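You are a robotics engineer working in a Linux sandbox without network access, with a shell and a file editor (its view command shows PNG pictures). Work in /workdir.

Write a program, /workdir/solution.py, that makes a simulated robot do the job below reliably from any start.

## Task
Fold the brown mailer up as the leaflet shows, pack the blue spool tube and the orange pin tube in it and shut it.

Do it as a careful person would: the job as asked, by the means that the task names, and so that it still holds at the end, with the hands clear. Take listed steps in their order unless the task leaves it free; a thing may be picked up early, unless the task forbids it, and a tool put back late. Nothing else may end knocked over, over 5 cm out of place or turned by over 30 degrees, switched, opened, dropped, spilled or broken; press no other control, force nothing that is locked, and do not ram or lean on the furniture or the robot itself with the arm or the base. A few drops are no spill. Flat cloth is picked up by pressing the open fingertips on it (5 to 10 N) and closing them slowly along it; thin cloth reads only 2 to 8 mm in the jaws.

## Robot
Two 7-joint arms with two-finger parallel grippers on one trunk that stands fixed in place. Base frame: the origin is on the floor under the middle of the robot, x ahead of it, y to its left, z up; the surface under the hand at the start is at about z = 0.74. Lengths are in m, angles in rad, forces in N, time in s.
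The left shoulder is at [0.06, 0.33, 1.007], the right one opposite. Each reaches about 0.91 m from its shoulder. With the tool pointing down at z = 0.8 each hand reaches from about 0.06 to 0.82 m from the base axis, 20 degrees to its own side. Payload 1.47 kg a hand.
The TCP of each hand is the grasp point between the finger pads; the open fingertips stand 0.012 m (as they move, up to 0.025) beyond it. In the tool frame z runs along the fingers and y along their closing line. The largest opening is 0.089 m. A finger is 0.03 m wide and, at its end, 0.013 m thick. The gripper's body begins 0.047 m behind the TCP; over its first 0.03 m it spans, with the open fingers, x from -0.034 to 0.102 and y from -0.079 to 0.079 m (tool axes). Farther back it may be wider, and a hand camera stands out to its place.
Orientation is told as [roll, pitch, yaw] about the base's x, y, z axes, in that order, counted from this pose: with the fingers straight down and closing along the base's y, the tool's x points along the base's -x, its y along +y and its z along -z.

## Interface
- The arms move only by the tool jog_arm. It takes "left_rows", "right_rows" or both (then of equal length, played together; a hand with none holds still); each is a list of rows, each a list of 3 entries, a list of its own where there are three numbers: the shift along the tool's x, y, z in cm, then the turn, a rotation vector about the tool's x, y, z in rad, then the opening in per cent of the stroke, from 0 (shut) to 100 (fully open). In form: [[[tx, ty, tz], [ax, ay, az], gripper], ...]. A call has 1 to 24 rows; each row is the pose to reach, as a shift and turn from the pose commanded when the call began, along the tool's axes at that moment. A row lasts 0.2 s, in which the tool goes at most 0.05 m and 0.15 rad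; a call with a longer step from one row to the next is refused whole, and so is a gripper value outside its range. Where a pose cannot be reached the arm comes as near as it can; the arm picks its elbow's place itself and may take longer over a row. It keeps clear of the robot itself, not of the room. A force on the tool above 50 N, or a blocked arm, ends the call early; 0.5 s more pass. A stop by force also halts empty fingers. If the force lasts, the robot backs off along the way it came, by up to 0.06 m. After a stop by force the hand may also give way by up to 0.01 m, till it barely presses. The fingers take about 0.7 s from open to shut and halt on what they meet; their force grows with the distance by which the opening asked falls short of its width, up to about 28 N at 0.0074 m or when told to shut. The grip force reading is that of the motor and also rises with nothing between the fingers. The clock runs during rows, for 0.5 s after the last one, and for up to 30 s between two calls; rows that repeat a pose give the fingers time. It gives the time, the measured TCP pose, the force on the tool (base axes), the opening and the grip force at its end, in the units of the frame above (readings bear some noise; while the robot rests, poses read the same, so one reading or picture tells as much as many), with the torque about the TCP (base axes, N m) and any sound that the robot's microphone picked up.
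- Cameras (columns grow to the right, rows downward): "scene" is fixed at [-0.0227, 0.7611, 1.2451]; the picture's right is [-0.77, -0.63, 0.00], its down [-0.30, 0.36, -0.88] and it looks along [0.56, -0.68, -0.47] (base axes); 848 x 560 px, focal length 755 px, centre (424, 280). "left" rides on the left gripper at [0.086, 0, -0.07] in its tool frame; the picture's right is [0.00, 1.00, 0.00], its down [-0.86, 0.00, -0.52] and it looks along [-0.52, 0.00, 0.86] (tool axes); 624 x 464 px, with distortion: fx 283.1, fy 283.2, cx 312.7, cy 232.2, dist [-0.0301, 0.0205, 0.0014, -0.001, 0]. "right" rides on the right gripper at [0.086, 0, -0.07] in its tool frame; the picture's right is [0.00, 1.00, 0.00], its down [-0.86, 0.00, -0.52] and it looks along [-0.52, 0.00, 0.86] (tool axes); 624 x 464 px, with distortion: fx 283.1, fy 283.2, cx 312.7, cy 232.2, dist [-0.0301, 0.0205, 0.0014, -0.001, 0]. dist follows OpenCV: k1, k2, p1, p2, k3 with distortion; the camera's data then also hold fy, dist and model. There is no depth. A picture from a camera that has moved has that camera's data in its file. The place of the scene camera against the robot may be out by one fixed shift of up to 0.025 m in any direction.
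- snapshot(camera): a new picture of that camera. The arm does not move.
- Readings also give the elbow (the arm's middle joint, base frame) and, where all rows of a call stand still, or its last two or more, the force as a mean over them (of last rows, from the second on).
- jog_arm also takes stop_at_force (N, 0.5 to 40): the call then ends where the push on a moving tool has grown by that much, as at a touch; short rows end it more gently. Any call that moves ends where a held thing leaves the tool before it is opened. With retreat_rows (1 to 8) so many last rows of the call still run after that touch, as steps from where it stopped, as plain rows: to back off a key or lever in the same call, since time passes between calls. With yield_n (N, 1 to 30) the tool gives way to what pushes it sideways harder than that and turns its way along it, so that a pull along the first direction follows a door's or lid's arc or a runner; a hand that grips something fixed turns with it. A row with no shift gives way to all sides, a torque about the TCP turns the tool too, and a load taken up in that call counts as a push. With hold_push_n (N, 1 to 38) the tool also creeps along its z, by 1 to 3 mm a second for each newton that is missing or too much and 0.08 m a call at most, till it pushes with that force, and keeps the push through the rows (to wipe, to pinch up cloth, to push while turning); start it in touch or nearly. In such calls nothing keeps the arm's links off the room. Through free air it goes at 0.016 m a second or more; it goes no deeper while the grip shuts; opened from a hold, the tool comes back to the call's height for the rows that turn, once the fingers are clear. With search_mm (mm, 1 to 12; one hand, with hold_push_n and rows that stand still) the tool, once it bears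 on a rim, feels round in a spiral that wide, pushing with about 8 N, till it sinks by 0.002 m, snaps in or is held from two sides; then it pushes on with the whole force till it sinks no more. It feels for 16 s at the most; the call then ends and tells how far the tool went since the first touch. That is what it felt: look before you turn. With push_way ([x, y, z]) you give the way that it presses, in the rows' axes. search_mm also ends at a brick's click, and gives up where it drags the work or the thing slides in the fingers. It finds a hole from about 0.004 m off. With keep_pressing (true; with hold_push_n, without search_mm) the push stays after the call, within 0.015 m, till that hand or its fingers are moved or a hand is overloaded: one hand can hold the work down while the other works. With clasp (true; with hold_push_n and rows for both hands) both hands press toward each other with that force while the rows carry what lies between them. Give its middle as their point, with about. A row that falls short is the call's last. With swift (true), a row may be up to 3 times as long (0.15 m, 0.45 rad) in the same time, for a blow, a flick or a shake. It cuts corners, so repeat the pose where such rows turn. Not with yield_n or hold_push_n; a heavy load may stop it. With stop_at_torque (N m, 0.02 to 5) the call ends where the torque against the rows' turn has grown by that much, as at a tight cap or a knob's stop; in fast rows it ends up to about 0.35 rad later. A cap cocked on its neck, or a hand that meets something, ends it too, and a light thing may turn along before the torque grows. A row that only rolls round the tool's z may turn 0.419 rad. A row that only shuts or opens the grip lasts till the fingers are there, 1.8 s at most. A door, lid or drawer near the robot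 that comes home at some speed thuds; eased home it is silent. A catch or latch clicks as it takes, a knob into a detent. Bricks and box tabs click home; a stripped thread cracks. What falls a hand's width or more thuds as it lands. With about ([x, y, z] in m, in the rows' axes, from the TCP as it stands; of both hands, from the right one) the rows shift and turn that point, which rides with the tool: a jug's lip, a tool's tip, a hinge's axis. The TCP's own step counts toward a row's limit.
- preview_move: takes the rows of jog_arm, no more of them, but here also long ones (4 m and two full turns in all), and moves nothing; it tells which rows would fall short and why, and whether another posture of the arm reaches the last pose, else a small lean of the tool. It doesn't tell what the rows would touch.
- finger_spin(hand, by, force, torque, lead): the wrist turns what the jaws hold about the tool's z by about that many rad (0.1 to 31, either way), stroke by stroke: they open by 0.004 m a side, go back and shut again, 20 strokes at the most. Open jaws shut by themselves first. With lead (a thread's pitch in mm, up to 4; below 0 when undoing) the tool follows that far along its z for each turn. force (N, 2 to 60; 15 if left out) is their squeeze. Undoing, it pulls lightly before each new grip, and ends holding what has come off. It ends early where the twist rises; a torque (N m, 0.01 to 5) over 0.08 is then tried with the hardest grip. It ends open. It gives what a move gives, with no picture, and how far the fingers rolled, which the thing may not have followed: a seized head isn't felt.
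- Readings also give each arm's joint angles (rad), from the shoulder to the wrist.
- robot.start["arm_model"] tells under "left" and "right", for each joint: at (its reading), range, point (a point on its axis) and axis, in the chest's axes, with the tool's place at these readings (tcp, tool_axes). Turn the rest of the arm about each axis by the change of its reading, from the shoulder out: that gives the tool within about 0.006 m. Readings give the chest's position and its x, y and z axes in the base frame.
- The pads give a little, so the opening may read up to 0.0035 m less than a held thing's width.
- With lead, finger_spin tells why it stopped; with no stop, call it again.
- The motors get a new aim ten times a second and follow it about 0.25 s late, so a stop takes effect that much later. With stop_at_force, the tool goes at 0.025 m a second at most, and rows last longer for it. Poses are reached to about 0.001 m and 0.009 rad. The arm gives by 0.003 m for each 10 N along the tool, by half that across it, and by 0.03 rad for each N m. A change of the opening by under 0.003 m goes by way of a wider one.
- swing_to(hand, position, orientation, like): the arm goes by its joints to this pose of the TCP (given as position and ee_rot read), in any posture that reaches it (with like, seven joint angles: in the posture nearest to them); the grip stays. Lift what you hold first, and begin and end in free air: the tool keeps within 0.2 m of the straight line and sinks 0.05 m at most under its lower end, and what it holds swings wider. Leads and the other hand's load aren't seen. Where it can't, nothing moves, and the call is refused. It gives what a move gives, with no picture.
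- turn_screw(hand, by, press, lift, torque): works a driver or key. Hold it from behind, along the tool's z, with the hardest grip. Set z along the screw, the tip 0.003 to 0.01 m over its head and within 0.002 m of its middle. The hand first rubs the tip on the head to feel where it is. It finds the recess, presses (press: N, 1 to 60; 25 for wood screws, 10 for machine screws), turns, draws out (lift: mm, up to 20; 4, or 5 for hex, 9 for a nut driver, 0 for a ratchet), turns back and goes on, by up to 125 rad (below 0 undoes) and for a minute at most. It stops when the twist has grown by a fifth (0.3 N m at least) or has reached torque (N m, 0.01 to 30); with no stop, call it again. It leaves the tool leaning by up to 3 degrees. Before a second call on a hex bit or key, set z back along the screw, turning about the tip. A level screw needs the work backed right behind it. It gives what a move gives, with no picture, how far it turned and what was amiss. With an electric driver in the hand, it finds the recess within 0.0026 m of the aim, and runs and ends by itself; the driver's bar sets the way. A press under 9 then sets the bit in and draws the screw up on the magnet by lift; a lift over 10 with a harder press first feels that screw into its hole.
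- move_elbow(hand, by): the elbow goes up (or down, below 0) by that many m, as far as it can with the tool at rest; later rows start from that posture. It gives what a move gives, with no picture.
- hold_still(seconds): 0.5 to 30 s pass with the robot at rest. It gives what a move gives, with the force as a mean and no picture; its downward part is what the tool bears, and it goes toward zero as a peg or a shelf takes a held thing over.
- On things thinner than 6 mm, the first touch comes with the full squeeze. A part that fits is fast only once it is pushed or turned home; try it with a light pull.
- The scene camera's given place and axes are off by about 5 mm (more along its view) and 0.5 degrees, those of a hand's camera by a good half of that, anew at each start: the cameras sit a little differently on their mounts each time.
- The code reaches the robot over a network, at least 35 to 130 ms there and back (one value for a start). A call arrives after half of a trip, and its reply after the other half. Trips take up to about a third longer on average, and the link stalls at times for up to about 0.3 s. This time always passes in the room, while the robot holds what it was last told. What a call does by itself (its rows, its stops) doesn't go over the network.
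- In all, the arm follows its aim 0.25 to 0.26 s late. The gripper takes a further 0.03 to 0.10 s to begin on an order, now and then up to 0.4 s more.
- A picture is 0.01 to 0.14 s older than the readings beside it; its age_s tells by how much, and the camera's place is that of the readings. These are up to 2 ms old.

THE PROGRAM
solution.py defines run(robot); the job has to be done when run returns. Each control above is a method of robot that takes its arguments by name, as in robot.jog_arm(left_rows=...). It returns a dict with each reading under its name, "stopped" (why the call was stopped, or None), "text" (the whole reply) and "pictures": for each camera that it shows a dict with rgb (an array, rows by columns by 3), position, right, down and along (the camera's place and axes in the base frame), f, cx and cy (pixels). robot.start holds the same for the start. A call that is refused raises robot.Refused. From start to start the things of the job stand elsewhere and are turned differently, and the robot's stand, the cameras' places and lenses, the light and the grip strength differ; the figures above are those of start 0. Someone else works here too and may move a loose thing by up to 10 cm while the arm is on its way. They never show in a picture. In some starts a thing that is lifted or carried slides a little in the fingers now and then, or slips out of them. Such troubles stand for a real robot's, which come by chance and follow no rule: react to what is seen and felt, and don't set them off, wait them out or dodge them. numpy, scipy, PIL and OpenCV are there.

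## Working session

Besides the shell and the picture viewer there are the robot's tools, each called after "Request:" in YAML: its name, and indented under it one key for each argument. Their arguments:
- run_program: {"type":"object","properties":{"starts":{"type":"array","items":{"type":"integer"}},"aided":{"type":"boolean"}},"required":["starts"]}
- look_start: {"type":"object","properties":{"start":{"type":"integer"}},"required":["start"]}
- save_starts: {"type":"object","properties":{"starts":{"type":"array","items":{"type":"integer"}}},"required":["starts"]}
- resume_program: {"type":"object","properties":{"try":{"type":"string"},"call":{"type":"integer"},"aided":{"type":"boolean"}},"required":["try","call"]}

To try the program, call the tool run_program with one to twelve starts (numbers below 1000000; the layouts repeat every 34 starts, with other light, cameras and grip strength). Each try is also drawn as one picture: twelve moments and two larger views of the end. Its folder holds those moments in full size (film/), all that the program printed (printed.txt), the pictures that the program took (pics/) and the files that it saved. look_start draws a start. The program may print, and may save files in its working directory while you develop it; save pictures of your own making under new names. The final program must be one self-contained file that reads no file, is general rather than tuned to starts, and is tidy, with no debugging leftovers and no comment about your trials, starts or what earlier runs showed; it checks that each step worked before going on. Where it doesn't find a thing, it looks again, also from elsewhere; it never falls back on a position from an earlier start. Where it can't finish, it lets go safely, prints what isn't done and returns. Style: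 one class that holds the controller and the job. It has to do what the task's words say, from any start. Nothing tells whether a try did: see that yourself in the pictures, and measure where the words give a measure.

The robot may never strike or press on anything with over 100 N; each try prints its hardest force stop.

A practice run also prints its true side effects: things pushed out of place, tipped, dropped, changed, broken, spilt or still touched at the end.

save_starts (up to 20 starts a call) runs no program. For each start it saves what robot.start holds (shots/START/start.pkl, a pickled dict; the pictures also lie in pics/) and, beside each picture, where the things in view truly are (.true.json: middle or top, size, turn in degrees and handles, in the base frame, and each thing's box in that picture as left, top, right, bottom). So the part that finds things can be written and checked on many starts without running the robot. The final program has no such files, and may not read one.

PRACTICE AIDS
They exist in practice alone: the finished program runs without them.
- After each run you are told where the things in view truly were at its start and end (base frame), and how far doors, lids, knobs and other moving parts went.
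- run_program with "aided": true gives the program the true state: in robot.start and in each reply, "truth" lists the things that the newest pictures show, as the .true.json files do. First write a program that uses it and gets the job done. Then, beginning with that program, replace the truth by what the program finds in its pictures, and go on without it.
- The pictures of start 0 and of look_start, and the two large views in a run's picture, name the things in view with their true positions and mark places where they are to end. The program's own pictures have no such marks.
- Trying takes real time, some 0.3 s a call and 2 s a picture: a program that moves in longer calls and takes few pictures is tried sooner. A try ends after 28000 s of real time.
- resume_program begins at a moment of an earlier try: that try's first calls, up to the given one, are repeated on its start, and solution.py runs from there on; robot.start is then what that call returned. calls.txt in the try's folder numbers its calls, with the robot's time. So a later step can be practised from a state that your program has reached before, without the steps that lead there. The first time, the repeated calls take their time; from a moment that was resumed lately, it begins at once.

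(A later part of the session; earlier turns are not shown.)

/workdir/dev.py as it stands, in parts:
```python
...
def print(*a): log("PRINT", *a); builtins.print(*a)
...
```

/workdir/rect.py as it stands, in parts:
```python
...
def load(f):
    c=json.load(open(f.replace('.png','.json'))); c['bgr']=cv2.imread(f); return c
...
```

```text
start 156: the program ran to its end; ended at 763 s after 385 calls; force stops 0; side effects: none; picture: runs/058_start156/film.png
truly, at the start (base frame, m): brown mailer middle [0.602, -0.105, 0.741], turned -59.0 degrees; blue spool tube middle [0.623, 0.266, 0.753], turned -70.0 degrees; brown mailer inside top [0.606, -0.103, 0.743], turned -59.0 degrees; orange pin tube middle [0.817, -0.209, 0.753], turned -99.0 degrees; brown mailer right front ear middle [0.588, -0.238, 0.741], turned to -0.0 degrees (shut 90.0, open 0.0); brown mailer left inner wall middle [0.509, 0.052, 0.741], turned to -0.0 degrees (shut 90.0, open 0.0); brown mailer left wall top middle [0.525, 0.025, 0.741], turned to -0.0 degrees (shut 90.0, open 0.0); brown mailer right inner wall middle [0.695, -0.262, 0.741], turned to -0.0 degrees (shut 90.0, open 0.0); brown mailer left outer wall middle [0.542, -0.003, 0.741], turned to -0.0 degrees (shut 90.0, open 0.0); brown mailer right wall top middle [0.679, -0.235, 0.741], turned to -0.0 degrees (shut 90.0, open 0.0); brown mailer right outer wall middle [0.662, -0.206, 0.741], turned to -0.0 degrees (shut 90.0, open 0.0); brown mailer left front ear middle [0.479, -0.053, 0.741], turned to -0.0 degrees (shut 90.0, open 0.0); brown mailer front wall middle [0.533, -0.146, 0.741], turned to 0.0 degrees (shut 90.0, open 0.0); brown mailer left back ear middle [0.616, 0.028, 0.741], turned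 to 0.0 degrees (shut 90.0, open 0.0); brown mailer left lid wing middle [0.69, 0.062, 0.741], turned to 0.0 degrees (shut 90.0, open 0.0); brown mailer right back ear middle [0.725, -0.157, 0.741], turned to 0.0 degrees (shut 90.0, open 0.0)
truly, at the end (base frame, m): brown mailer middle [0.544, 0.021, 0.741], turned -89.0 degrees; brown mailer right wall top middle [0.545, -0.064, 0.8], turned to 93.3 degrees (shut 90.0, open 0.0); brown mailer left wall top middle [0.543, 0.106, 0.8], turned to 90.7 degrees (shut 90.0, open 0.0); brown mailer right lid wing middle [0.546, -0.055, 0.777], turned to 91.2 degrees (shut 90.0, open 0.0); brown mailer right outer wall middle [0.545, -0.067, 0.771], turned to 89.5 degrees (shut 90.0, open 0.0); brown mailer left outer wall middle [0.543, 0.11, 0.771], turned to 89.5 degrees (shut 90.0, open 0.0); brown mailer right inner wall middle [0.545, -0.06, 0.771], turned to 86.0 degrees (shut 90.0, open 0.0); brown mailer left inner wall middle [0.543, 0.103, 0.772], turned to 88.7 degrees (shut 90.0, open 0.0); brown mailer lid middle [0.544, 0.021, 0.798], turned to 91.4 degrees (shut 90.0, open 0.0); brown mailer back wall middle [0.595, 0.022, 0.771], turned to 91.3 degrees (shut 90.0, open 0.0); brown mailer front wall middle [0.492, 0.021, 0.771], turned to 89.0 degrees (shut 90.0, open 0.0)
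truly, parts that move: brown mailer right front ear turns from 90 (shut) to 0 (open) degrees: -0 at the start, -3 to 158.4 on the way, 89.4 at the end; brown mailer left inner wall turns from 90 (shut) to 0 (open) degrees: -0 at the start, -0 to 109.6 on the way, 88.7 at the end; brown mailer left wall top turns from 90 (shut) to 0 (open) degrees: -0 at the start, -0 to 97.4 on the way, 90.7 at the end; brown mailer right inner wall turns from 90 (shut) to 0 (open) degrees: -0 at the start, -0 to 109.5 on the way, 86 at the end; brown mailer left outer wall turns from 90 (shut) to 0 (open) degrees: -0 at the start, -0.1 to 90.4 on the way, 89.5 at the end; brown mailer right wall top turns from 90 (shut) to 0 (open) degrees: -0 at the start, -0.4 to 99.1 on the way, 93.3 at the end; brown mailer right outer wall turns from 90 (shut) to 0 (open) degrees: -0 at the start, -0 to 90.4 on the way, 89.5 at the end; brown mailer left front ear turns from 90 (shut) to 0 (open) degrees: -0 at the start, -3 to 159.7 on the way, 89.4 at the end
The mailer is folded, packed and shut.

start 157: the program ran to its end; ended at 730 s after 388 calls; force stops 0; side effects: none; picture: runs/058_start157/film.png
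truly, at the start (base frame, m): brown mailer middle [0.603, 0.148, 0.741], turned -121.0 degrees; blue spool tube middle [0.545, 0.383, 0.753], turned -23.0 degrees; brown mailer inside top [0.606, 0.146, 0.743], turned -121.0 degrees; orange pin tube middle [0.663, -0.263, 0.753], turned -72.0 degrees; brown mailer right inner wall middle [0.508, -0.008, 0.741], turned to -0.0 degrees (shut 90.0, open 0.0); brown mailer right wall top middle [0.525, 0.019, 0.741], turned to -0.0 degrees (shut 90.0, open 0.0); brown mailer right outer wall middle [0.542, 0.047, 0.741], turned to -0.0 degrees (shut 90.0, open 0.0); brown mailer right front ear middle [0.479, 0.098, 0.741], turned to -0.0 degrees (shut 90.0, open 0.0); brown mailer right back ear middle [0.615, 0.015, 0.741], turned to 0.0 degrees (shut 90.0, open 0.0); brown mailer right lid wing middle [0.689, -0.019, 0.741], turned to 0.0 degrees (shut 90.0, open 0.0); brown mailer front wall middle [0.533, 0.19, 0.741], turned to 0.0 degrees (shut 90.0, open 0.0); brown mailer back wall middle [0.672, 0.107, 0.741], turned to -0.0 degrees (shut 90.0, open 0.0); brown mailer left front ear middle [0.59, 0.282, 0.741], turned to -0.0 degrees (shut 90.0, open 0.0); brown mailer lid middle [0.74, 0.066, 0.741], turned to -0.0 degrees (shut 90.0, open 0.0); brown mailer left outer wall middle [0.663, 0.25, 0.741], turned to -0.0 degrees (shut 90.0, open 0.0); brown mailer left wall top middle [0.68, 0.278, 0.741], turned to -0.0 degrees (shut 90.0, open 0.0)
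truly, at the end (base frame, m): brown mailer middle [0.544, 0.021, 0.741], turned -87.0 degrees; brown mailer right wall top middle [0.549, -0.064, 0.8], turned to 92.2 degrees (shut 90.0, open 0.0); brown mailer left wall top middle [0.539, 0.106, 0.8], turned to 90.0 degrees (shut 90.0, open 0.0); brown mailer right lid wing middle [0.55, -0.055, 0.777], turned to 92.5 degrees (shut 90.0, open 0.0); brown mailer right outer wall middle [0.549, -0.068, 0.771], turned to 89.6 degrees (shut 90.0, open 0.0); brown mailer left outer wall middle [0.539, 0.109, 0.771], turned to 89.5 degrees (shut 90.0, open 0.0); brown mailer right inner wall middle [0.549, -0.061, 0.771], turned to 87.1 degrees (shut 90.0, open 0.0); brown mailer left inner wall middle [0.539, 0.102, 0.772], turned to 89.3 degrees (shut 90.0, open 0.0); brown mailer lid middle [0.544, 0.021, 0.798], turned to 91.3 degrees (shut 90.0, open 0.0); brown mailer front wall middle [0.492, 0.017, 0.771], turned to 88.6 degrees (shut 90.0, open 0.0); brown mailer tuck flap middle [0.495, 0.018, 0.77], turned to 88.3 degrees (shut 90.0, open 0.0); brown mailer back wall middle [0.595, 0.024, 0.771], turned to 91.3 degrees (shut 90.0, open 0.0)
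truly, parts that move: brown mailer right inner wall turns from 90 (shut) to 0 (open) degrees: -0 at the start, -0 to 108.5 on the way, 87.1 at the end; brown mailer right wall top turns from 90 (shut) to 0 (open) degrees: -0 at the start, -0.4 to 99.2 on the way, 92.2 at the end; brown mailer right outer wall turns from 90 (shut) to 0 (open) degrees: -0 at the start, -0.1 to 90.4 on the way, 89.6 at the end; brown mailer right front ear turns from 90 (shut) to 0 (open) degrees: -0 at the start, -3 to 158.7 on the way, 89.7 at the end; brown mailer right back ear turns from 90 (shut) to 0 (open) degrees: 0 at the start, -28.1 to 161.3 on the way, 89.4 at the end; brown mailer right lid wing turns from 90 (shut) to 0 (open) degrees: 0 at the start, 0 to 158.2 on the way, 92.5 at the end; brown mailer front wall turns from 90 (shut) to 0 (open) degrees: 0 at the start, -0.5 to 136 on the way, 88.6 at the end; brown mailer back wall turns from 90 (shut) to 0 (open) degrees: -0 at the start, -0 to 148.4 on the way, 91.3 at the end
The mailer is folded, packed and shut.

start 160: the program ran to its end; ended at 731 s after 385 calls; force stops 0; side effects: none; picture: runs/058_start160/film.png
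truly, at the start (base frame, m): brown mailer middle [0.544, -0.059, 0.741], turned -97.0 degrees; blue spool tube middle [0.507, 0.253, 0.753], turned 137.0 degrees; brown mailer inside top [0.548, -0.059, 0.743], turned -97.0 degrees; orange pin tube middle [0.635, -0.27, 0.753], turned -138.0 degrees; brown mailer left front ear middle [0.479, 0.058, 0.741], turned to -0.0 degrees (shut 90.0, open 0.0); brown mailer left inner wall middle [0.568, 0.123, 0.741], turned to -0.0 degrees (shut 90.0, open 0.0); brown mailer left wall top middle [0.563, 0.091, 0.741], turned to -0.0 degrees (shut 90.0, open 0.0); brown mailer left outer wall middle [0.559, 0.058, 0.741], turned to -0.0 degrees (shut 90.0, open 0.0); brown mailer right front ear middle [0.452, -0.155, 0.741], turned to -0.0 degrees (shut 90.0, open 0.0); brown mailer right inner wall middle [0.521, -0.24, 0.741], turned to -0.0 degrees (shut 90.0, open 0.0); brown mailer right wall top middle [0.525, -0.208, 0.741], turned to -0.0 degrees (shut 90.0, open 0.0); brown mailer front wall middle [0.464, -0.049, 0.741], turned to 0.0 degrees (shut 90.0, open 0.0); brown mailer right outer wall middle [0.529, -0.176, 0.741], turned to -0.0 degrees (shut 90.0, open 0.0); brown mailer left back ear middle [0.637, 0.038, 0.741], turned to 0.0 degrees (shut 90.0, open 0.0); brown mailer right back ear middle [0.61, -0.175, 0.741], turned to 0.0 degrees (shut 90.0, open 0.0); brown mailer back wall middle [0.625, -0.069, 0.741], turned to -0.0 degrees (shut 90.0, open 0.0)
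truly, at the end (base frame, m): brown mailer middle [0.501, 0.019, 0.741], turned -90.0 degrees; brown mailer left wall top middle [0.501, 0.105, 0.801], turned to 87.7 degrees (shut 90.0, open 0.0); brown mailer right wall top middle [0.501, -0.066, 0.8], turned to 93.3 degrees (shut 90.0, open 0.0); brown mailer right lid wing middle [0.502, -0.057, 0.777], turned to 92.3 degrees (shut 90.0, open 0.0); brown mailer right outer wall middle [0.501, -0.069, 0.771], turned to 89.6 degrees (shut 90.0, open 0.0); brown mailer left outer wall middle [0.501, 0.108, 0.771], turned to 89.5 degrees (shut 90.0, open 0.0); brown mailer left inner wall middle [0.501, 0.101, 0.772], turned to 91.6 degrees (shut 90.0, open 0.0); brown mailer right inner wall middle [0.501, -0.062, 0.771], turned to 86.0 degrees (shut 90.0, open 0.0); brown mailer lid middle [0.502, 0.019, 0.798], turned to 91.3 degrees (shut 90.0, open 0.0); brown mailer back wall middle [0.552, 0.019, 0.771], turned to 91.3 degrees (shut 90.0, open 0.0); brown mailer front wall middle [0.449, 0.019, 0.771], turned to 89.1 degrees (shut 90.0, open 0.0)
truly, parts that move: brown mailer left front ear turns from 90 (shut) to 0 (open) degrees: -0 at the start, -3.4 to 159.8 on the way, 89.4 at the end; brown mailer left inner wall turns from 90 (shut) to 0 (open) degrees: -0 at the start, -0 to 108.1 on the way, 91.6 at the end; brown mailer left wall top turns from 90 (shut) to 0 (open) degrees: -0 at the start, -0 to 98.1 on the way, 87.7 at the end; brown mailer left outer wall turns from 90 (shut) to 0 (open) degrees: -0 at the start, -0.1 to 90.4 on the way, 89.5 at the end; brown mailer right front ear turns from 90 (shut) to 0 (open) degrees: -0 at the start, -3.4 to 163.8 on the way, 89.6 at the end; brown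 mailer right inner wall turns from 90 (shut) to 0 (open) degrees: -0 at the start, -0 to 108.4 on the way, 86 at the end; brown mailer right wall top turns from 90 (shut) to 0 (open) degrees: -0 at the start, -0.4 to 99.2 on the way, 93.3 at the end; brown mailer front wall turns from 90 (shut) to 0 (open) degrees: 0 at the start, 0 to 136.3 on the way, 89.1 at the end
The mailer is folded, packed and shut.

start 162: the program ran to its end; ended at 706 s after 362 calls; force stops 0; side effects: none; picture: runs/058_start162/film.png
truly, at the start (base frame, m): brown mailer middle [0.616, 0.004, 0.741], turned -95.0 degrees; blue spool tube middle [0.562, 0.285, 0.753], turned 141.0 degrees; brown mailer inside top [0.62, 0.004, 0.743], turned -95.0 degrees; orange pin tube middle [0.714, -0.232, 0.753], turned 136.0 degrees; brown mailer left front ear middle [0.545, 0.118, 0.741], turned to -0.0 degrees (shut 90.0, open 0.0); brown mailer left inner wall middle [0.631, 0.186, 0.741], turned to -0.0 degrees (shut 90.0, open 0.0); brown mailer left wall top middle [0.628, 0.154, 0.741], turned to -0.0 degrees (shut 90.0, open 0.0); brown mailer left outer wall middle [0.625, 0.122, 0.741], turned to -0.0 degrees (shut 90.0, open 0.0); brown mailer front wall middle [0.535, 0.011, 0.741], turned to 0.0 degrees (shut 90.0, open 0.0); brown mailer left back ear middle [0.704, 0.105, 0.741], turned to 0.0 degrees (shut 90.0, open 0.0); brown mailer back wall middle [0.697, -0.003, 0.741], turned to -0.0 degrees (shut 90.0, open 0.0); brown mailer right front ear middle [0.528, -0.096, 0.741], turned to -0.0 degrees (shut 90.0, open 0.0); brown mailer left lid wing middle [0.784, 0.089, 0.741], turned to 0.0 degrees (shut 90.0, open 0.0)
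truly, at the end (base frame, m): brown mailer middle [0.547, 0.024, 0.741], turned -88.0 degrees; brown mailer right wall top middle [0.55, -0.061, 0.8], turned to 90.2 degrees (shut 90.0, open 0.0); brown mailer left wall top middle [0.545, 0.11, 0.8], turned to 92.8 degrees (shut 90.0, open 0.0); brown mailer right lid wing middle [0.551, -0.052, 0.777], turned to 90.9 degrees (shut 90.0, open 0.0); brown mailer right outer wall middle [0.55, -0.064, 0.771], turned to 89.5 degrees (shut 90.0, open 0.0); brown mailer left outer wall middle [0.545, 0.113, 0.771], turned to 89.5 degrees (shut 90.0, open 0.0); brown mailer right inner wall middle [0.55, -0.057, 0.772], turned to 89.1 degrees (shut 90.0, open 0.0); brown mailer left inner wall middle [0.545, 0.106, 0.771], turned to 86.4 degrees (shut 90.0, open 0.0); brown mailer lid middle [0.548, 0.024, 0.798], turned to 91.3 degrees (shut 90.0, open 0.0); brown mailer back wall middle [0.598, 0.026, 0.771], turned to 91.3 degrees (shut 90.0, open 0.0); brown mailer front wall middle [0.495, 0.023, 0.771], turned to 88.5 degrees (shut 90.0, open 0.0); brown mailer tuck flap middle [0.499, 0.023, 0.77], turned to 88.2 degrees (shut 90.0, open 0.0)
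truly, parts that move: brown mailer left front ear turns from 90 (shut) to 0 (open) degrees: -0 at the start, -8.4 to 156.3 on the way, 89.4 at the end; brown mailer left inner wall turns from 90 (shut) to 0 (open) degrees: -0 at the start, -0 to 108.6 on the way, 86.4 at the end; brown mailer left wall top turns from 90 (shut) to 0 (open) degrees: -0 at the start, -0 to 98.7 on the way, 92.8 at the end; brown mailer left outer wall turns from 90 (shut) to 0 (open) degrees: -0 at the start, -0 to 90.4 on the way, 89.5 at the end; brown mailer front wall turns from 90 (shut) to 0 (open) degrees: 0 at the start, -0.5 to 138.9 on the way, 88.5 at the end; brown mailer left back ear turns from 90 (shut) to 0 (open) degrees: 0 at the start, -34.4 to 150.1 on the way, 89.4 at the end; brown mailer back wall turns from 90 (shut) to 0 (open) degrees: -0 at the start, -0 to 149.9 on the way, 91.3 at the end; brown mailer right front ear turns from 90 (shut) to 0 (open) degrees: -0 at the start, -8.4 to 158.3 on the way, 89.4 at the end
The mailer is folded, packed and shut.

start 164: the program ran to its end; ended at 713 s after 383 calls; force stops 0; side effects: none; picture: runs/058_start164/film.png
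truly, at the start (base frame, m): brown mailer middle [0.528, -0.059, 0.741], turned -67.0 degrees; blue spool tube middle [0.518, 0.22, 0.753], turned 68.0 degrees; brown mailer inside top [0.532, -0.057, 0.743], turned -67.0 degrees; orange pin tube middle [0.419, -0.251, 0.753], turned -115.0 degrees; brown mailer left inner wall middle [0.456, 0.109, 0.741], turned to -0.0 degrees (shut 90.0, open 0.0); brown mailer left wall top middle [0.468, 0.08, 0.741], turned to -0.0 degrees (shut 90.0, open 0.0); brown mailer left outer wall middle [0.481, 0.05, 0.741], turned to -0.0 degrees (shut 90.0, open 0.0); brown mailer left front ear middle [0.412, 0.008, 0.741], turned to -0.0 degrees (shut 90.0, open 0.0); brown mailer left back ear middle [0.559, 0.071, 0.741], turned to 0.0 degrees (shut 90.0, open 0.0); brown mailer right front ear middle [0.498, -0.189, 0.741], turned to -0.0 degrees (shut 90.0, open 0.0); brown mailer left lid wing middle [0.637, 0.095, 0.741], turned to 0.0 degrees (shut 90.0, open 0.0); brown mailer front wall middle [0.454, -0.091, 0.741], turned to 0.0 degrees (shut 90.0, open 0.0); brown mailer back wall middle [0.603, -0.027, 0.741], turned to -0.0 degrees (shut 90.0, open 0.0); brown mailer right outer wall middle [0.575, -0.167, 0.741], turned to -0.0 degrees (shut 90.0, open 0.0); brown mailer right wall top middle [0.588, -0.197, 0.741], turned to -0.0 degrees (shut 90.0, open 0.0); brown mailer right inner wall middle [0.601, -0.227, 0.741], turned to -0.0 degrees (shut 90.0, open 0.0)
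truly, at the end (base frame, m): brown mailer middle [0.494, 0.023, 0.741], turned -89.0 degrees; brown mailer left wall top middle [0.492, 0.108, 0.8], turned to 93.1 degrees (shut 90.0, open 0.0); brown mailer right wall top middle [0.495, -0.062, 0.8], turned to 92.3 degrees (shut 90.0, open 0.0); brown mailer right lid wing middle [0.496, -0.054, 0.777], turned to 91.8 degrees (shut 90.0, open 0.0); brown mailer left outer wall middle [0.492, 0.111, 0.771], turned to 89.5 degrees (shut 90.0, open 0.0); brown mailer right outer wall middle [0.496, -0.066, 0.771], turned to 89.5 degrees (shut 90.0, open 0.0); brown mailer right inner wall middle [0.495, -0.059, 0.771], turned to 87.0 degrees (shut 90.0, open 0.0); brown mailer left inner wall middle [0.493, 0.104, 0.771], turned to 86.2 degrees (shut 90.0, open 0.0); brown mailer lid middle [0.494, 0.023, 0.798], turned to 91.4 degrees (shut 90.0, open 0.0); brown mailer front wall middle [0.442, 0.022, 0.771], turned to 89.1 degrees (shut 90.0, open 0.0); brown mailer back wall middle [0.545, 0.024, 0.771], turned to 91.3 degrees (shut 90.0, open 0.0)
truly, parts that move: brown mailer left inner wall turns from 90 (shut) to 0 (open) degrees: -0 at the start, -0 to 109.9 on the way, 86.2 at the end; brown mailer left wall top turns from 90 (shut) to 0 (open) degrees: -0 at the start, -0 to 98.3 on the way, 93.1 at the end; brown mailer left outer wall turns from 90 (shut) to 0 (open) degrees: -0 at the start, -0.1 to 90.4 on the way, 89.5 at the end; brown mailer left front ear turns from 90 (shut) to 0 (open) degrees: -0 at the start, -6.3 to 159.8 on the way, 89.4 at the end; brown mailer left back ear turns from 90 (shut) to 0 (open) degrees: 0 at the start, -35.3 to 150.6 on the way, 89.5 at the end; brown mailer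 right front ear turns from 90 (shut) to 0 (open) degrees: -0 at the start, -6.3 to 158.8 on the way, 89.4 at the end; brown mailer left lid wing turns from 90 (shut) to 0 (open) degrees: 0 at the start, 0 to 157.9 on the way, 91.6 at the end; brown mailer front wall turns from 90 (shut) to 0 (open) degrees: 0 at the start, 0 to 137.8 on the way, 89.1 at the end
The mailer is folded, packed and shut.

start 165: the program ran to its end; ended at 734 s after 392 calls; force stops 0; side effects: none; picture: runs/058_start165/film.png
truly, at the start (base frame, m): brown mailer middle [0.626, 0.237, 0.742], turned -102.0 degrees; blue spool tube middle [0.531, 0.399, 0.753], turned -97.0 degrees; brown mailer inside top [0.63, 0.236, 0.743], turned -102.0 degrees; orange pin tube middle [0.65, -0.179, 0.753], turned -54.0 degrees; brown mailer right inner wall middle [0.589, 0.058, 0.742], turned to 0.1 degrees (shut 90.0, open 0.0); brown mailer right wall top middle [0.595, 0.089, 0.742], turned to 0.1 degrees (shut 90.0, open 0.0); brown mailer right front ear middle [0.526, 0.147, 0.742], turned to 0.1 degrees (shut 90.0, open 0.0); brown mailer front wall middle [0.547, 0.253, 0.742], turned to -0.0 degrees (shut 90.0, open 0.0); brown mailer right outer wall middle [0.602, 0.121, 0.742], turned to -0.1 degrees (shut 90.0, open 0.0); brown mailer left front ear middle [0.569, 0.358, 0.742], turned to 0.5 degrees (shut 90.0, open 0.0); brown mailer right back ear middle [0.682, 0.115, 0.742], turned to 0.1 degrees (shut 90.0, open 0.0); brown mailer left outer wall middle [0.65, 0.352, 0.742], turned to 0.1 degrees (shut 90.0, open 0.0)
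truly, at the end (base frame, m): brown mailer right wall top middle [0.546, -0.065, 0.8], turned to 91.8 degrees (shut 90.0, open 0.0); brown mailer left wall top middle [0.545, 0.106, 0.8], turned to 92.6 degrees (shut 90.0, open 0.0); brown mailer right lid wing middle [0.547, -0.056, 0.777], turned to 90.6 degrees (shut 90.0, open 0.0); brown mailer right outer wall middle [0.547, -0.068, 0.771], turned to 89.5 degrees (shut 90.0, open 0.0); brown mailer left outer wall middle [0.545, 0.109, 0.771], turned to 89.5 degrees (shut 90.0, open 0.0); brown mailer right inner wall middle [0.546, -0.061, 0.772], turned to 87.5 degrees (shut 90.0, open 0.0); brown mailer left inner wall middle [0.545, 0.102, 0.771], turned to 86.7 degrees (shut 90.0, open 0.0); brown mailer lid middle [0.546, 0.02, 0.798], turned to 91.4 degrees (shut 90.0, open 0.0); brown mailer back wall middle [0.597, 0.021, 0.771], turned to 91.3 degrees (shut 90.0, open 0.0); brown mailer front wall middle [0.494, 0.02, 0.771], turned to 89.0 degrees (shut 90.0, open 0.0)
truly, parts that move: brown mailer right inner wall turns from 90 (shut) to 0 (open) degrees: 0.1 at the start, 0.1 to 108.9 on the way, 87.5 at the end; brown mailer right wall top turns from 90 (shut) to 0 (open) degrees: 0.1 at the start, -0.4 to 99.1 on the way, 91.8 at the end; brown mailer right front ear turns from 90 (shut) to 0 (open) degrees: 0.1 at the start, -3.1 to 158.6 on the way, 89.6 at the end; brown mailer front wall turns from 90 (shut) to 0 (open) degrees: -0 at the start, -0 to 136.1 on the way, 89 at the end; brown mailer right outer wall turns from 90 (shut) to 0 (open) degrees: -0.1 at the start, -0.1 to 90.4 on the way, 89.5 at the end; brown mailer left front ear turns from 90 (shut) to 0 (open) degrees: 0.5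 at the start, -3.1 to 159.9 on the way, 89.4 at the end; brown mailer right back ear turns from 90 (shut) to 0 (open) degrees: 0.1 at the start, -33.1 to 159 on the way, 89.5 at the end; brown mailer left outer wall turns from 90 (shut) to 0 (open) degrees: 0.1 at the start, -0.1 to 90.4 on the way, 89.5 at the end
The mailer is folded, packed and shut.

start 166: the program ran to its end; ended at 723 s after 387 calls; force stops 0; side effects: none; picture: runs/058_start166/film.png
truly, at the start (base frame, m): brown mailer middle [0.532, -0.004, 0.741], turned -140.0 degrees; blue spool tube middle [0.527, 0.352, 0.753], turned -156.0 degrees; brown mailer inside top [0.535, -0.007, 0.743], turned -140.0 degrees; orange pin tube middle [0.691, -0.275, 0.753], turned -79.0 degrees; brown mailer left front ear middle [0.563, 0.126, 0.741], turned to -0.0 degrees (shut 90.0, open 0.0); brown mailer left inner wall middle [0.672, 0.114, 0.741], turned to -0.0 degrees (shut 90.0, open 0.0); brown mailer left wall top middle [0.648, 0.093, 0.741], turned to -0.0 degrees (shut 90.0, open 0.0); brown mailer left outer wall middle [0.623, 0.072, 0.741], turned to -0.0 degrees (shut 90.0, open 0.0); brown mailer front wall middle [0.48, 0.058, 0.741], turned to 0.0 degrees (shut 90.0, open 0.0); brown mailer left back ear middle [0.666, 0.004, 0.741], turned to 0.0 degrees (shut 90.0, open 0.0); brown mailer back wall middle [0.585, -0.066, 0.741], turned to -0.0 degrees (shut 90.0, open 0.0); brown mailer right front ear middle [0.399, -0.012, 0.741], turned to -0.0 degrees (shut 90.0, open 0.0); brown mailer left lid wing middle [0.711, -0.063, 0.741], turned to 0.0 degrees (shut 90.0, open 0.0); brown mailer right outer wall middle [0.442, -0.08, 0.741], turned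 to -0.0 degrees (shut 90.0, open 0.0); brown mailer lid middle [0.636, -0.127, 0.741], turned to -0.0 degrees (shut 90.0, open 0.0); brown mailer right wall top middle [0.417, -0.101, 0.741], turned to -0.0 degrees (shut 90.0, open 0.0)
truly, at the end (base frame, m): brown mailer middle [0.497, 0.023, 0.741], turned -91.0 degrees; brown mailer right wall top middle [0.496, -0.062, 0.8], turned to 92.5 degrees (shut 90.0, open 0.0); brown mailer left wall top middle [0.499, 0.108, 0.8], turned to 90.6 degrees (shut 90.0, open 0.0); brown mailer right lid wing middle [0.497, -0.054, 0.777], turned to 90.9 degrees (shut 90.0, open 0.0); brown mailer right outer wall middle [0.496, -0.066, 0.771], turned to 89.5 degrees (shut 90.0, open 0.0); brown mailer right inner wall middle [0.496, -0.058, 0.771], turned to 86.8 degrees (shut 90.0, open 0.0); brown mailer left outer wall middle [0.499, 0.111, 0.771], turned to 89.5 degrees (shut 90.0, open 0.0); brown mailer left inner wall middle [0.499, 0.104, 0.772], turned to 88.7 degrees (shut 90.0, open 0.0); brown mailer lid middle [0.498, 0.023, 0.798], turned to 91.4 degrees (shut 90.0, open 0.0); brown mailer back wall middle [0.548, 0.022, 0.771], turned to 91.3 degrees (shut 90.0, open 0.0); brown mailer front wall middle [0.445, 0.024, 0.771], turned to 89.1 degrees (shut 90.0, open 0.0)
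truly, parts that move: brown mailer left front ear turns from 90 (shut) to 0 (open) degrees: -0 at the start, -4.4 to 160 on the way, 89.4 at the end; brown mailer left inner wall turns from 90 (shut) to 0 (open) degrees: -0 at the start, -0 to 108.8 on the way, 88.7 at the end; brown mailer left wall top turns from 90 (shut) to 0 (open) degrees: -0 at the start, -0.2 to 98.3 on the way, 90.6 at the end; brown mailer left outer wall turns from 90 (shut) to 0 (open) degrees: -0 at the start, -0.1 to 90.4 on the way, 89.5 at the end; brown mailer front wall turns from 90 (shut) to 0 (open) degrees: 0 at the start, 0 to 136.9 on the way, 89.1 at the end; brown mailer left back ear turns from 90 (shut) to 0 (open) degrees: 0 at the start, -37 to 147.4 on the way, 89.4 at the end; brown mailer back wall turns from 90 (shut) to 0 (open) degrees: -0 at the start, -0 to 150.6 on the way, 91.3 at the end; brown mailer right front ear turns from 90 (shut) to 0 (open) degrees: -0 at the start, -4.4 to 158.5 on the way, 89.4 at the end
The mailer is folded, packed and shut.

start 167: the program ran to its end; ended at 750 s after 384 calls; force stops 0; side effects: none; picture: runs/058_start167/film.png
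truly, at the start (base frame, m): brown mailer middle [0.619, -0.083, 0.741], turned -109.0 degrees; blue spool tube middle [0.697, 0.319, 0.753], turned -22.0 degrees; brown mailer inside top [0.623, -0.084, 0.743], turned -109.0 degrees; orange pin tube middle [0.635, -0.432, 0.753], turned 119.0 degrees; brown mailer right front ear middle [0.509, -0.158, 0.741], turned to -0.0 degrees (shut 90.0, open 0.0); brown mailer right inner wall middle [0.559, -0.256, 0.741], turned to -0.0 degrees (shut 90.0, open 0.0); brown mailer right wall top middle [0.57, -0.225, 0.741], turned to -0.0 degrees (shut 90.0, open 0.0); brown mailer right outer wall middle [0.58, -0.194, 0.741], turned to -0.0 degrees (shut 90.0, open 0.0); brown mailer front wall middle [0.543, -0.056, 0.741], turned to 0.0 degrees (shut 90.0, open 0.0); brown mailer left front ear middle [0.579, 0.045, 0.741], turned to -0.0 degrees (shut 90.0, open 0.0); brown mailer right back ear middle [0.659, -0.21, 0.741], turned to 0.0 degrees (shut 90.0, open 0.0); brown mailer left outer wall middle [0.657, 0.029, 0.741], turned to -0.0 degrees (shut 90.0, open 0.0); brown mailer back wall middle [0.696, -0.109, 0.741], turned to -0.0 degrees (shut 90.0, open 0.0); brown mailer left wall top middle [0.668, 0.06, 0.741], turned to -0.0 degrees (shut 90.0, open 0.0); brown mailer right lid wing middle [0.739, -0.228, 0.741], turned to 0.0 degrees (shut 90.0, open 0.0); brown mailer left inner wall middle [0.679, 0.09, 0.741], turned to -0.0 degrees (shut 90.0, open 0.0)
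truly, at the end (base frame, m): brown mailer middle [0.548, 0.022, 0.741], turned -91.0 degrees; brown mailer right wall top middle [0.547, -0.063, 0.8], turned to 93.4 degrees (shut 90.0, open 0.0); brown mailer left wall top middle [0.55, 0.107, 0.8], turned to 92.6 degrees (shut 90.0, open 0.0); brown mailer right lid wing middle [0.548, -0.055, 0.777], turned to 91.4 degrees (shut 90.0, open 0.0); brown mailer right outer wall middle [0.547, -0.067, 0.771], turned to 89.5 degrees (shut 90.0, open 0.0); brown mailer left lid wing middle [0.551, 0.098, 0.777], turned to 91.4 degrees (shut 90.0, open 0.0); brown mailer left outer wall middle [0.55, 0.11, 0.771], turned to 89.5 degrees (shut 90.0, open 0.0); brown mailer right inner wall middle [0.547, -0.059, 0.771], turned to 85.9 degrees (shut 90.0, open 0.0); brown mailer left inner wall middle [0.55, 0.103, 0.771], turned to 86.7 degrees (shut 90.0, open 0.0); brown mailer lid middle [0.549, 0.022, 0.798], turned to 91.3 degrees (shut 90.0, open 0.0); brown mailer back wall middle [0.599, 0.021, 0.771], turned to 91.3 degrees (shut 90.0, open 0.0); brown mailer front wall middle [0.496, 0.023, 0.771], turned to 87.9 degrees (shut 90.0, open 0.0); brown mailer tuck flap middle [0.499, 0.023, 0.77], turned to 88.2 degrees (shut 90.0, open 0.0)
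truly, parts that move: brown mailer right front ear turns from 90 (shut) to 0 (open) degrees: -0 at the start, -3.7 to 156.7 on the way, 89.5 at the end; brown mailer right inner wall turns from 90 (shut) to 0 (open) degrees: -0 at the start, -0 to 109 on the way, 85.9 at the end; brown mailer right wall top turns from 90 (shut) to 0 (open) degrees: -0 at the start, -0.3 to 98.9 on the way, 93.4 at the end; brown mailer right outer wall turns from 90 (shut) to 0 (open) degrees: -0 at the start, -0.1 to 90.4 on the way, 89.5 at the end; brown mailer front wall turns from 90 (shut) to 0 (open) degrees: 0 at the start, 0 to 136.4 on the way, 87.9 at the end; brown mailer left front ear turns from 90 (shut) to 0 (open) degrees: -0 at the start, -3.7 to 159.6 on the way, 89.4 at the end; brown mailer right back ear turns from 90 (shut) to 0 (open) degrees: 0 at the start, -29.1 to 159.5 on the way, 89.5 at the end; brown mailer left outer wall turns from 90 (shut) to 0 (open) degrees: -0 at the start, -0.1 to 90.4 on the way, 89.5 at the end
The mailer is folded, packed and shut.

start 168: the program ran to its end; ended at 792 s after 426 calls; force stops 0; side effects: none; picture: runs/058_start168/film.png
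truly, at the start (base frame, m): brown mailer middle [0.605, 0.007, 0.741], turned -35.0 degrees; blue spool tube middle [0.444, 0.287, 0.753], turned -159.0 degrees; brown mailer inside top [0.608, 0.011, 0.743], turned -35.0 degrees; orange pin tube middle [0.618, -0.157, 0.753], turned -39.0 degrees; brown mailer left inner wall middle [0.455, 0.112, 0.741], turned to 0.0 degrees (shut 90.0, open 0.0); brown mailer left wall top middle [0.481, 0.093, 0.741], turned to 0.0 degrees (shut 90.0, open 0.0); brown mailer left back ear middle [0.562, 0.134, 0.741], turned to 0.0 degrees (shut 90.0, open 0.0); brown mailer left lid wing middle [0.616, 0.195, 0.741], turned to 0.0 degrees (shut 90.0, open 0.0); brown mailer left outer wall middle [0.508, 0.075, 0.741], turned to -0.0 degrees (shut 90.0, open 0.0); brown mailer left front ear middle [0.472, 0.003, 0.742], turned to 0.0 degrees (shut 90.0, open 0.0); brown mailer back wall middle [0.652, 0.074, 0.741], turned to -0.0 degrees (shut 90.0, open 0.0); brown mailer lid middle [0.697, 0.139, 0.741], turned to -0.0 degrees (shut 90.0, open 0.0); brown mailer front wall middle [0.559, -0.059, 0.741], turned to 0.0 degrees (shut 90.0, open 0.0); brown mailer tuck flap middle [0.74, 0.201, 0.741], turned to -0.0 degrees (shut 90.0, open 0.0); brown mailer right front ear middle [0.648, -0.119, 0.742], turned to -0.0 degrees (shut 90.0, open 0.0); brown mailer right outer wall middle [0.702, -0.06, 0.741], turned to -0.0 degrees (shut 90.0, open 0.0)
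truly, at the end (base frame, m): brown mailer right wall top middle [0.491, -0.062, 0.8], turned to 90.9 degrees (shut 90.0, open 0.0); brown mailer left wall top middle [0.489, 0.108, 0.8], turned to 89.3 degrees (shut 90.0, open 0.0); brown mailer right lid wing middle [0.492, -0.053, 0.777], turned to 91.9 degrees (shut 90.0, open 0.0); brown mailer right outer wall middle [0.491, -0.066, 0.771], turned to 89.5 degrees (shut 90.0, open 0.0); brown mailer left outer wall middle [0.489, 0.111, 0.771], turned to 89.5 degrees (shut 90.0, open 0.0); brown mailer right inner wall middle [0.491, -0.059, 0.772], turned to 88.4 degrees (shut 90.0, open 0.0); brown mailer left inner wall middle [0.489, 0.104, 0.772], turned to 90.0 degrees (shut 90.0, open 0.0); brown mailer lid middle [0.49, 0.023, 0.798], turned to 91.4 degrees (shut 90.0, open 0.0); brown mailer back wall middle [0.541, 0.024, 0.771], turned to 91.3 degrees (shut 90.0, open 0.0); brown mailer front wall middle [0.438, 0.022, 0.771], turned to 89.0 degrees (shut 90.0, open 0.0)
truly, parts that move: brown mailer left inner wall turns from 90 (shut) to 0 (open) degrees: 0 at the start, 0 to 109.8 on the way, 90 at the end; brown mailer left wall top turns from 90 (shut) to 0 (open) degrees: 0 at the start, 0 to 98.1 on the way, 89.3 at the end; brown mailer left back ear turns from 90 (shut) to 0 (open) degrees: 0 at the start, -34.2 to 146.8 on the way, 89.5 at the end; brown mailer left lid wing turns from 90 (shut) to 0 (open) degrees: 0 at the start, 0 to 155.6 on the way, 90.5 at the end; brown mailer left outer wall turns from 90 (shut) to 0 (open) degrees: -0 at the start, -0 to 90.4 on the way, 89.5 at the end; brown mailer left front ear turns from 90 (shut) to 0 (open) degrees: 0 at the start, -6.1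 to 158.8 on the way, 89.4 at the end; brown mailer back wall turns from 90 (shut) to 0 (open) degrees: -0 at the start, -0 to 149.9 on the way, 91.3 at the end; brown mailer lid turns from 90 (shut) to 0 (open) degrees: -0 at the start, -0.2 to 91.4 on the way, 91.4 at the end
The mailer is folded, packed and shut.
```

```bash
cd /workdir; ls runs/058_start153 runs/058_start153/film; ls runs/058_start153/pics | tail -30; cat mont.py
```

```text
runs/058_start153:
calls.txt
film
film.png
pics
printed.txt
solution.py

runs/058_start153/film:
00_0s.png
01_42s.png
02_103s.png
03_161s.png
04_226s.png
05_307s.png
06_408s.png
07_493s.png
08_530s.png
09_602s.png
10_692s.png
11_746s.png
362_right.json
362_right.png
363_scene.json
363_scene.png
368_left.json
368_left.png
369_scene.json
369_scene.png
377_left.json
377_left.png
378_scene.json
378_scene.png
386_left.json
386_left.png
387_scene.json
387_scene.png
392_left.json
392_left.png
393_right.json
393_right.png
394_scene.json
394_scene.png
419_left.json
419_left.png
420_right.json
420_right.png
421_scene.json
421_scene.png
423_left.json
423_left.png
import sys,cv2,numpy as np
# mont.py cols scale [crop x0,y0,x1,y1|-] files...
cols=int(sys.argv[1]);sc=float(sys.argv[2]);crop=sys.argv[3];fs=sys.argv[4:]
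ims=[]
for f in fs:
    a=cv2.imread(f)
    if crop!='-' and a.shape[1]>700:
        x0,y0,x1,y1=map(int,crop.split(','));a=a[y0:y1,x0:x1]
    a=cv2.resize(a,None,fx=sc,fy=sc,interpolation=cv2.INTER_CUBIC if sc>1 else cv2.INTER_AREA)
    a=(255*(a/255.)**0.7).astype('u1')
    cv2.putText(a,f.split('/')[-1][:-4],(3,14),0,0.5,(0,255,255),1);ims.append(a)
h=max(a.shape[0] for a in ims);w=max(a.shape[1] for a in ims)
out=np.zeros((h*((len(ims)+cols-1)//cols),w*cols,3),'u1')
for i,a in enumerate(ims): out[i//cols*h:i//cols*h+a.shape[0],i%cols*w:i%cols*w+a.shape[1]]=a
cv2.imwrite('/workdir/view/m.png',out)
```

View /workdir/runs/058_start155/film.png

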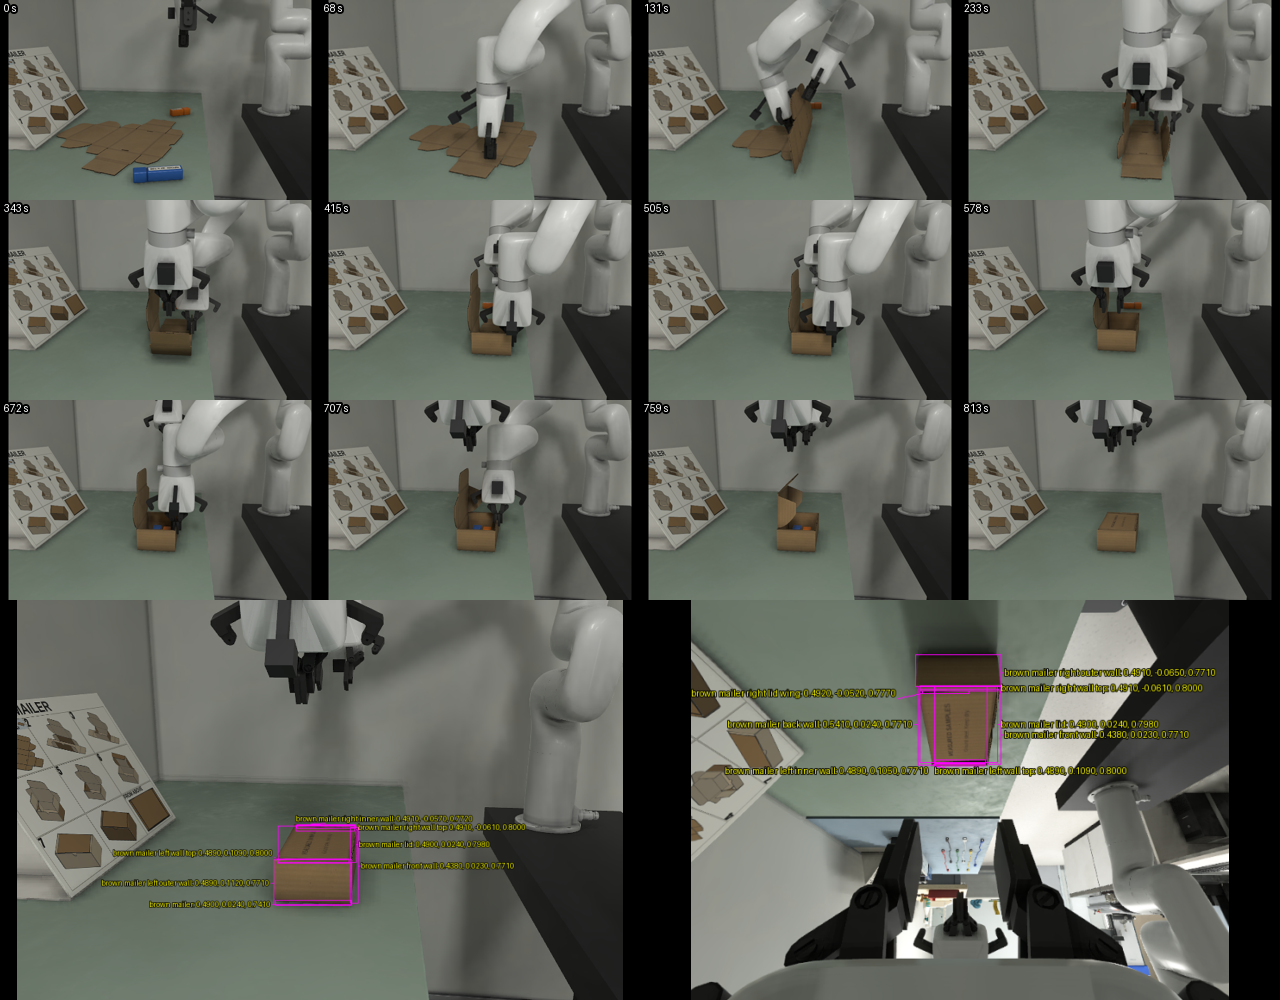

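```bash
cd /workdir; ls runs | grep -E "05[234]|04[456]"; ls runs/053_start0/pics | head -30; cat x5.py | head -60; sed -f f.sed runs/053_start0/log.txt | cut -c1-170 | head -40
```

```text
044_start0
044_start18
044_start22
044_start25
044_start29
044_start33
045_start0
045_start14
045_start22
046_start0
046_start14
046_start22
052_start0
052_start14
052_start22
053_start0
053_start14
053_start22
054_start0
054_start14
054_start22
000_left.json
000_left.png
000_right.json
000_right.png
000_scene.json
000_scene.png
007_left.json
007_left.png
008_right.json
008_right.png
009_scene.json
009_scene.png
013_left.json
013_left.png
014_right.json
014_right.png
016_scene.json
016_scene.png
020_left.json
020_left.png
021_right.json
021_right.png
022_scene.json
022_scene.png
023_scene.json
023_scene.png
030_scene.json
030_scene.png
037_scene.json
037_scene.png

def EXTRA(s):
    s.move(*(opened(s.pose_of(h), 0) for h in (s.worker, s.helper)))
    s.wait(10)
    s.survey()
    def leaf(tag=""):
        s.view("scene"); L = s.robot.T.get("leaflet"); t = s.true_state()
        if not L: log("no leaflet"); return 237
        c = to_room(L["centre"]); a = L["yaw"] + 90
        foot = c[:2] + turn_z(a)[:2, :2] @ (0, -96.5); rel = turn_z(-t[2])[:2, :2] @ (foot - t[:2]); y = rel[1] - rel[0] * np.tan(np.radians(a - t[2]))
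        log(f"  {tag} t{s.robot.t:.0f} L", f0(np.r_[c[:2], a]), "B", f0(t[:3]), "foot %.1f" % y, "rel", a - t[2], "old" * (s.robot.t - s.robot.seen["leaflet"] > .1),
            *(f"{h[0]}F{f0(s.force(h))} {f0(s.in_mailer(s.measured(h))[:3])}" for h in (s.worker, s.helper)))
        return y
    s.side = "left"
    for N, P, spot_y, T in ((16, 16, -75, 45), (26, 26, -20, 45), (36, 36, -20, 100)):
        s.look(*HANDS)
        leaf(f"start N{N}")
        hold = touching((5, spot_y, 3), UP, (12, 0), 0)
        spot = s.in_room(pose((0, 185, 26)))
        way = shoulder(s.worker) - spot[:2]; lean = way / np.linalg.norm(way) * max(20, np.linalg.norm(reaching_lean(s.worker, spot)) + 6)
        push = pose(spot[:3], lean, 70)
        s.swing(s.worker, moved(push, 0, -10, 90)); s.reach(assist=moved(hold, 40, 0, 100))
        s.jog({s.worker: [push], s.helper: [s.in_room(raised(hold, 10))]}, hold=1)
        t0 = last = s.robot.t; stops = 0; anchor = s.measured(s.helper)[:3]; line = s.measured(s.worker)[:3]; y = 0
        u = turn_z(s.state[2])[:, 1]; v = np.cross(UP, u)
        while s.robot.t < t0 + T:
            a, b = s.measured(s.helper)[:3], s.measured(s.worker)[:3]
            Fh, Fp = s.force(s.helper), s.force(s.worker)
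            dh = np.r_[np.clip(0.6 * (anchor - a)[:2], -5, 5), np.clip(0.5 * (Fh[2] - N), -8, 4)]
            step = np.clip(0.7 * (min(P, max(3, 1.1 * Fh[2])) + Fp @ u), -4, 10)
            dp = step * u + np.clip(0.5 * (26 - b[2]), -2, 2) * UP + np.clip(0.5 * (line - b) @ v, -2, 2) * v
            try: s.jog({s.helper: [moved(s.aimed[s.helper], *dh)], s.worker: [moved(s.aimed[s.worker], *dp)]}, speed=4, hold=2 if abs(step) > 2 or abs(dh[2]) > 2 else 8)
            except Setback as e: stops += 1
            if s.robot.t > last + 6:
                last = s.robot.t; y = leaf(f"stops {stops}")
                if y > 275: break
            if (b - line) @ u > 120: break
        s.resume(); s.jog({h: [s.aimed[h]] for h in HANDS}, hold=1)
        s.jog({s.helper: [raised(s.aimed[s.helper], 20), moved(s.aimed[s.helper], 50, 0, 130)], s.worker: [moved(s.aimed[s.worker], 0, -30, 30), moved(s.aimed[s.worker], -30, -40, 120)]})
        if leaf("end") > 270: break
  survey 32 (-111.6 456.5 -8.6) err(0.4 -1.5 0.4) sh0.92
  tube blue 32 lrslrs (-395 380 44 0 0) err(-0.9 -2.4 0.3 -0.0 0.0) 
  tube oran 32 lrslrs (124 480 -95 0 0) err(-0.8 -1.3 -2.0 -0.0 0.0) 
  edge 297.5 sides [-670.  485.] home [-40.  375.5   0. ] mounts (-0.6 2.0 -0.3 0.1 -0.0 0.0) (-0.1 0.6 -1.7 -0.0 0.1 0.0) (-15.0 -0.3 6.9 0.2 0.1 0.0)
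  track 41 (-105.2 458.1 -6.8) err(-0.2 -0.9 0.2) sh0.91
no leaflet
  down t54 L (-32 763 -5) B (-100 461 -5) foot 210.3 rel 0.0  rF(2 -4 5) (-172 78 3) lF(-1 2 -1) (-160 186 23)
  sep 136.6 stops 0 t62 L (-32 763 -5) B (-99 462 -5) foot 209.2 rel 0.0  rF(1 2 5) (-172 73 4) lF(0 0 0) (-159 217 23)
  sep 170.2 stops 0 t70 L (-29 767 -2) B (-109 456 -9) foot 218.7 rel 7.0  rF(1 11 3) (-171 52 4) lF(-1 -9 9) (-164 229 25)
  sep 207.2 stops 0 t78 L (-31 769 2) B (-124 446 -15) foot 233.2 rel 17.0  rF(2 8 9) (-170 23 4) lF(1 -5 5) (-165 239 26)
  sep 255.8 stops 0 t87 L (-35 773 7) B (-145 439 -21) foot 251.0 rel 28.0  rF(2 2 9) (-170 -13 5) lF(2 -3 2) (-163 252 23)
  sep 298.1 stops 0 t95 L (-34 779 8) B (-146 442 -21) foot 253.4 rel 29.0  rF(2 1 7) (-172 -44 4) lF(0 -3 1) (-164 259 24)
  sep 337.4 stops 0 t103 L (-39 790 8) B (-139 453 -16) foot 244.4 rel 24.0  rF(-1 4 8) (-172 -74 3) lF(-1 -1 2) (-164 272 24)
  sep 377.0 stops 0 t112 L (-46 805 5) B (-71 495 5) foot 210.1 rel 0.0  rF(1 3 4) (-171 -105 4) lF(0 -1 2) (-164 281 24)
  sep 418.7 stops 0 t120 L (-47 813 6) B (-70 503 6) foot 209.4 rel 0.0  rF(1 2 3) (-172 -137 2) lF(1 -2 1) (-165 291 24)
  sep 460.2 stops 0 t128 L (-49 822 6) B (-69 512 6) foot 209.7 rel 0.0  rF(-1 -0 -0) (-173 -167 -4) lF(1 -0 2) (-165 302 24)
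  sep 499.7 stops 0 t137 L (-50 831 6) B (-68 521 6) foot 209.9 rel 0.0  rF(1 -0 -0) (-172 -196 -16) lF(-0 0 1) (-166 311 24)
  sep 539.1 stops 0 t145 L (-52 839 7) B (-66 529 7) foot 209.5 rel 0.0  rF(-1 0 0) (-172 -227 -27) lF(0 -1 1) (-165 321 24)
   149 ? lF(-0 -0 -1) g0.0 rF(0 1 1) g0.0 row 6 (right hand): the arm was blocked (forearm on something outside)
Traceback (most recent call last):
  File "solution.py", line 1761, in run
    EXTRA(job) if EXTRA else job.run()
    ~~~~~^^^^^
  File "solution.py", line 1809, in EXTRA
    s.jog({s.worker: [moved(s.aimed[s.worker], 0, 4, 15), raised(s.aimed[s.worker], 150)], s.helper: [moved(s.aimed[s.helper], 0, -30, 30), moved(s.aimed[s.helper], 0, -4
    ~~~~~^^^^^^^^^^^^^^^^^^^^^^^^^^^^^^^^^^^^^^^^^^^^^^^^^^^^^^^^^^^^^^^^^^^^^^^^^^^^^^^^^^^^^^^^^^^^^^^^^^^^^^^^^^^^^^^^^^^^^^^^^^^^^^^^^^^^^^^^^^^^^^^^^^^^^^^^^^^^^^^^^
  File "solution.py", line 619, in jog
    raise Setback(self.reading["stopped"] or "out of reach")
<run_path>.Setback: row 6 (right hand): the arm was blocked (forearm on something outside)

== end t=149 real=257
```

```bash
cd /workdir; python3 mont.py 2 1 - runs/053_start0/pics/000_scene.png runs/053_start0/pics/013_left.png runs/053_start14/pics/000_scene.png runs/053_start14/pics/013_left.png; python3 - <<'E'
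import json
for s in (0,14,22,29):
    t=json.load(open(f'/workdir/shots/{s}/pics/000_scene.true.json'))
    t=t if isinstance(t,list) else t.get('things',t)
    for x in t:
        if 'leaf' in x['name'] or x['name']=='brown mailer': print(s,x)
E
```

```text
0 {'name': 'brown mailer', 'centre': [0.44, 0.126, 0.742], 'size': [0.176, 0.103, 0.003], 'yaw': -102.0, 'tilt': 0, 'foot_top_z': [0.74, 0.744], 'box': [391, 304, 556, 391]}
14 {'name': 'brown mailer', 'centre': [0.492, -0.027, 0.742], 'size': [0.176, 0.103, 0.003], 'yaw': -88.0, 'tilt': 1, 'foot_top_z': [0.74, 0.745], 'box': [343, 285, 461, 364]}
22 {'name': 'brown mailer', 'centre': [0.474, 0.183, 0.742], 'size': [0.176, 0.103, 0.003], 'yaw': -119.0, 'tilt': 1, 'foot_top_z': [0.74, 0.745], 'box': [283, 312, 436, 409]}
22 {'name': 'leaflet', 'centre': [0.782, 0.045, 0.873], 'size': [0.42, 0.193, 0.265], 'yaw': -101.0, 'tilt': 0, 'foot_top_z': [0.74, 1.005], 'box': [0, 72, 299, 386]}
29 {'name': 'brown mailer', 'centre': [0.626, 0.236, 0.742], 'size': [0.176, 0.103, 0.003], 'yaw': -102.0, 'tilt': 0, 'foot_top_z': [0.74, 0.743], 'box': [303, 340, 453, 443]}[ WARN:0@0.178] global loadsave.cpp:275 findDecoder imread_('runs/053_start14/pics/013_left.png'): can't open/read file: check file path/integrity
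Traceback (most recent call last):
  File "/workdir/mont.py", line 9, in <module>
    a=cv2.resize(a,None,fx=sc,fy=sc,interpolation=cv2.INTER_CUBIC if sc>1 else cv2.INTER_AREA)
cv2.error: OpenCV(4.12.0) /io/opencv/modules/imgproc/src/resize.cpp:4208: error: (-215:Assertion failed) !ssize.empty() in function 'resize'
```

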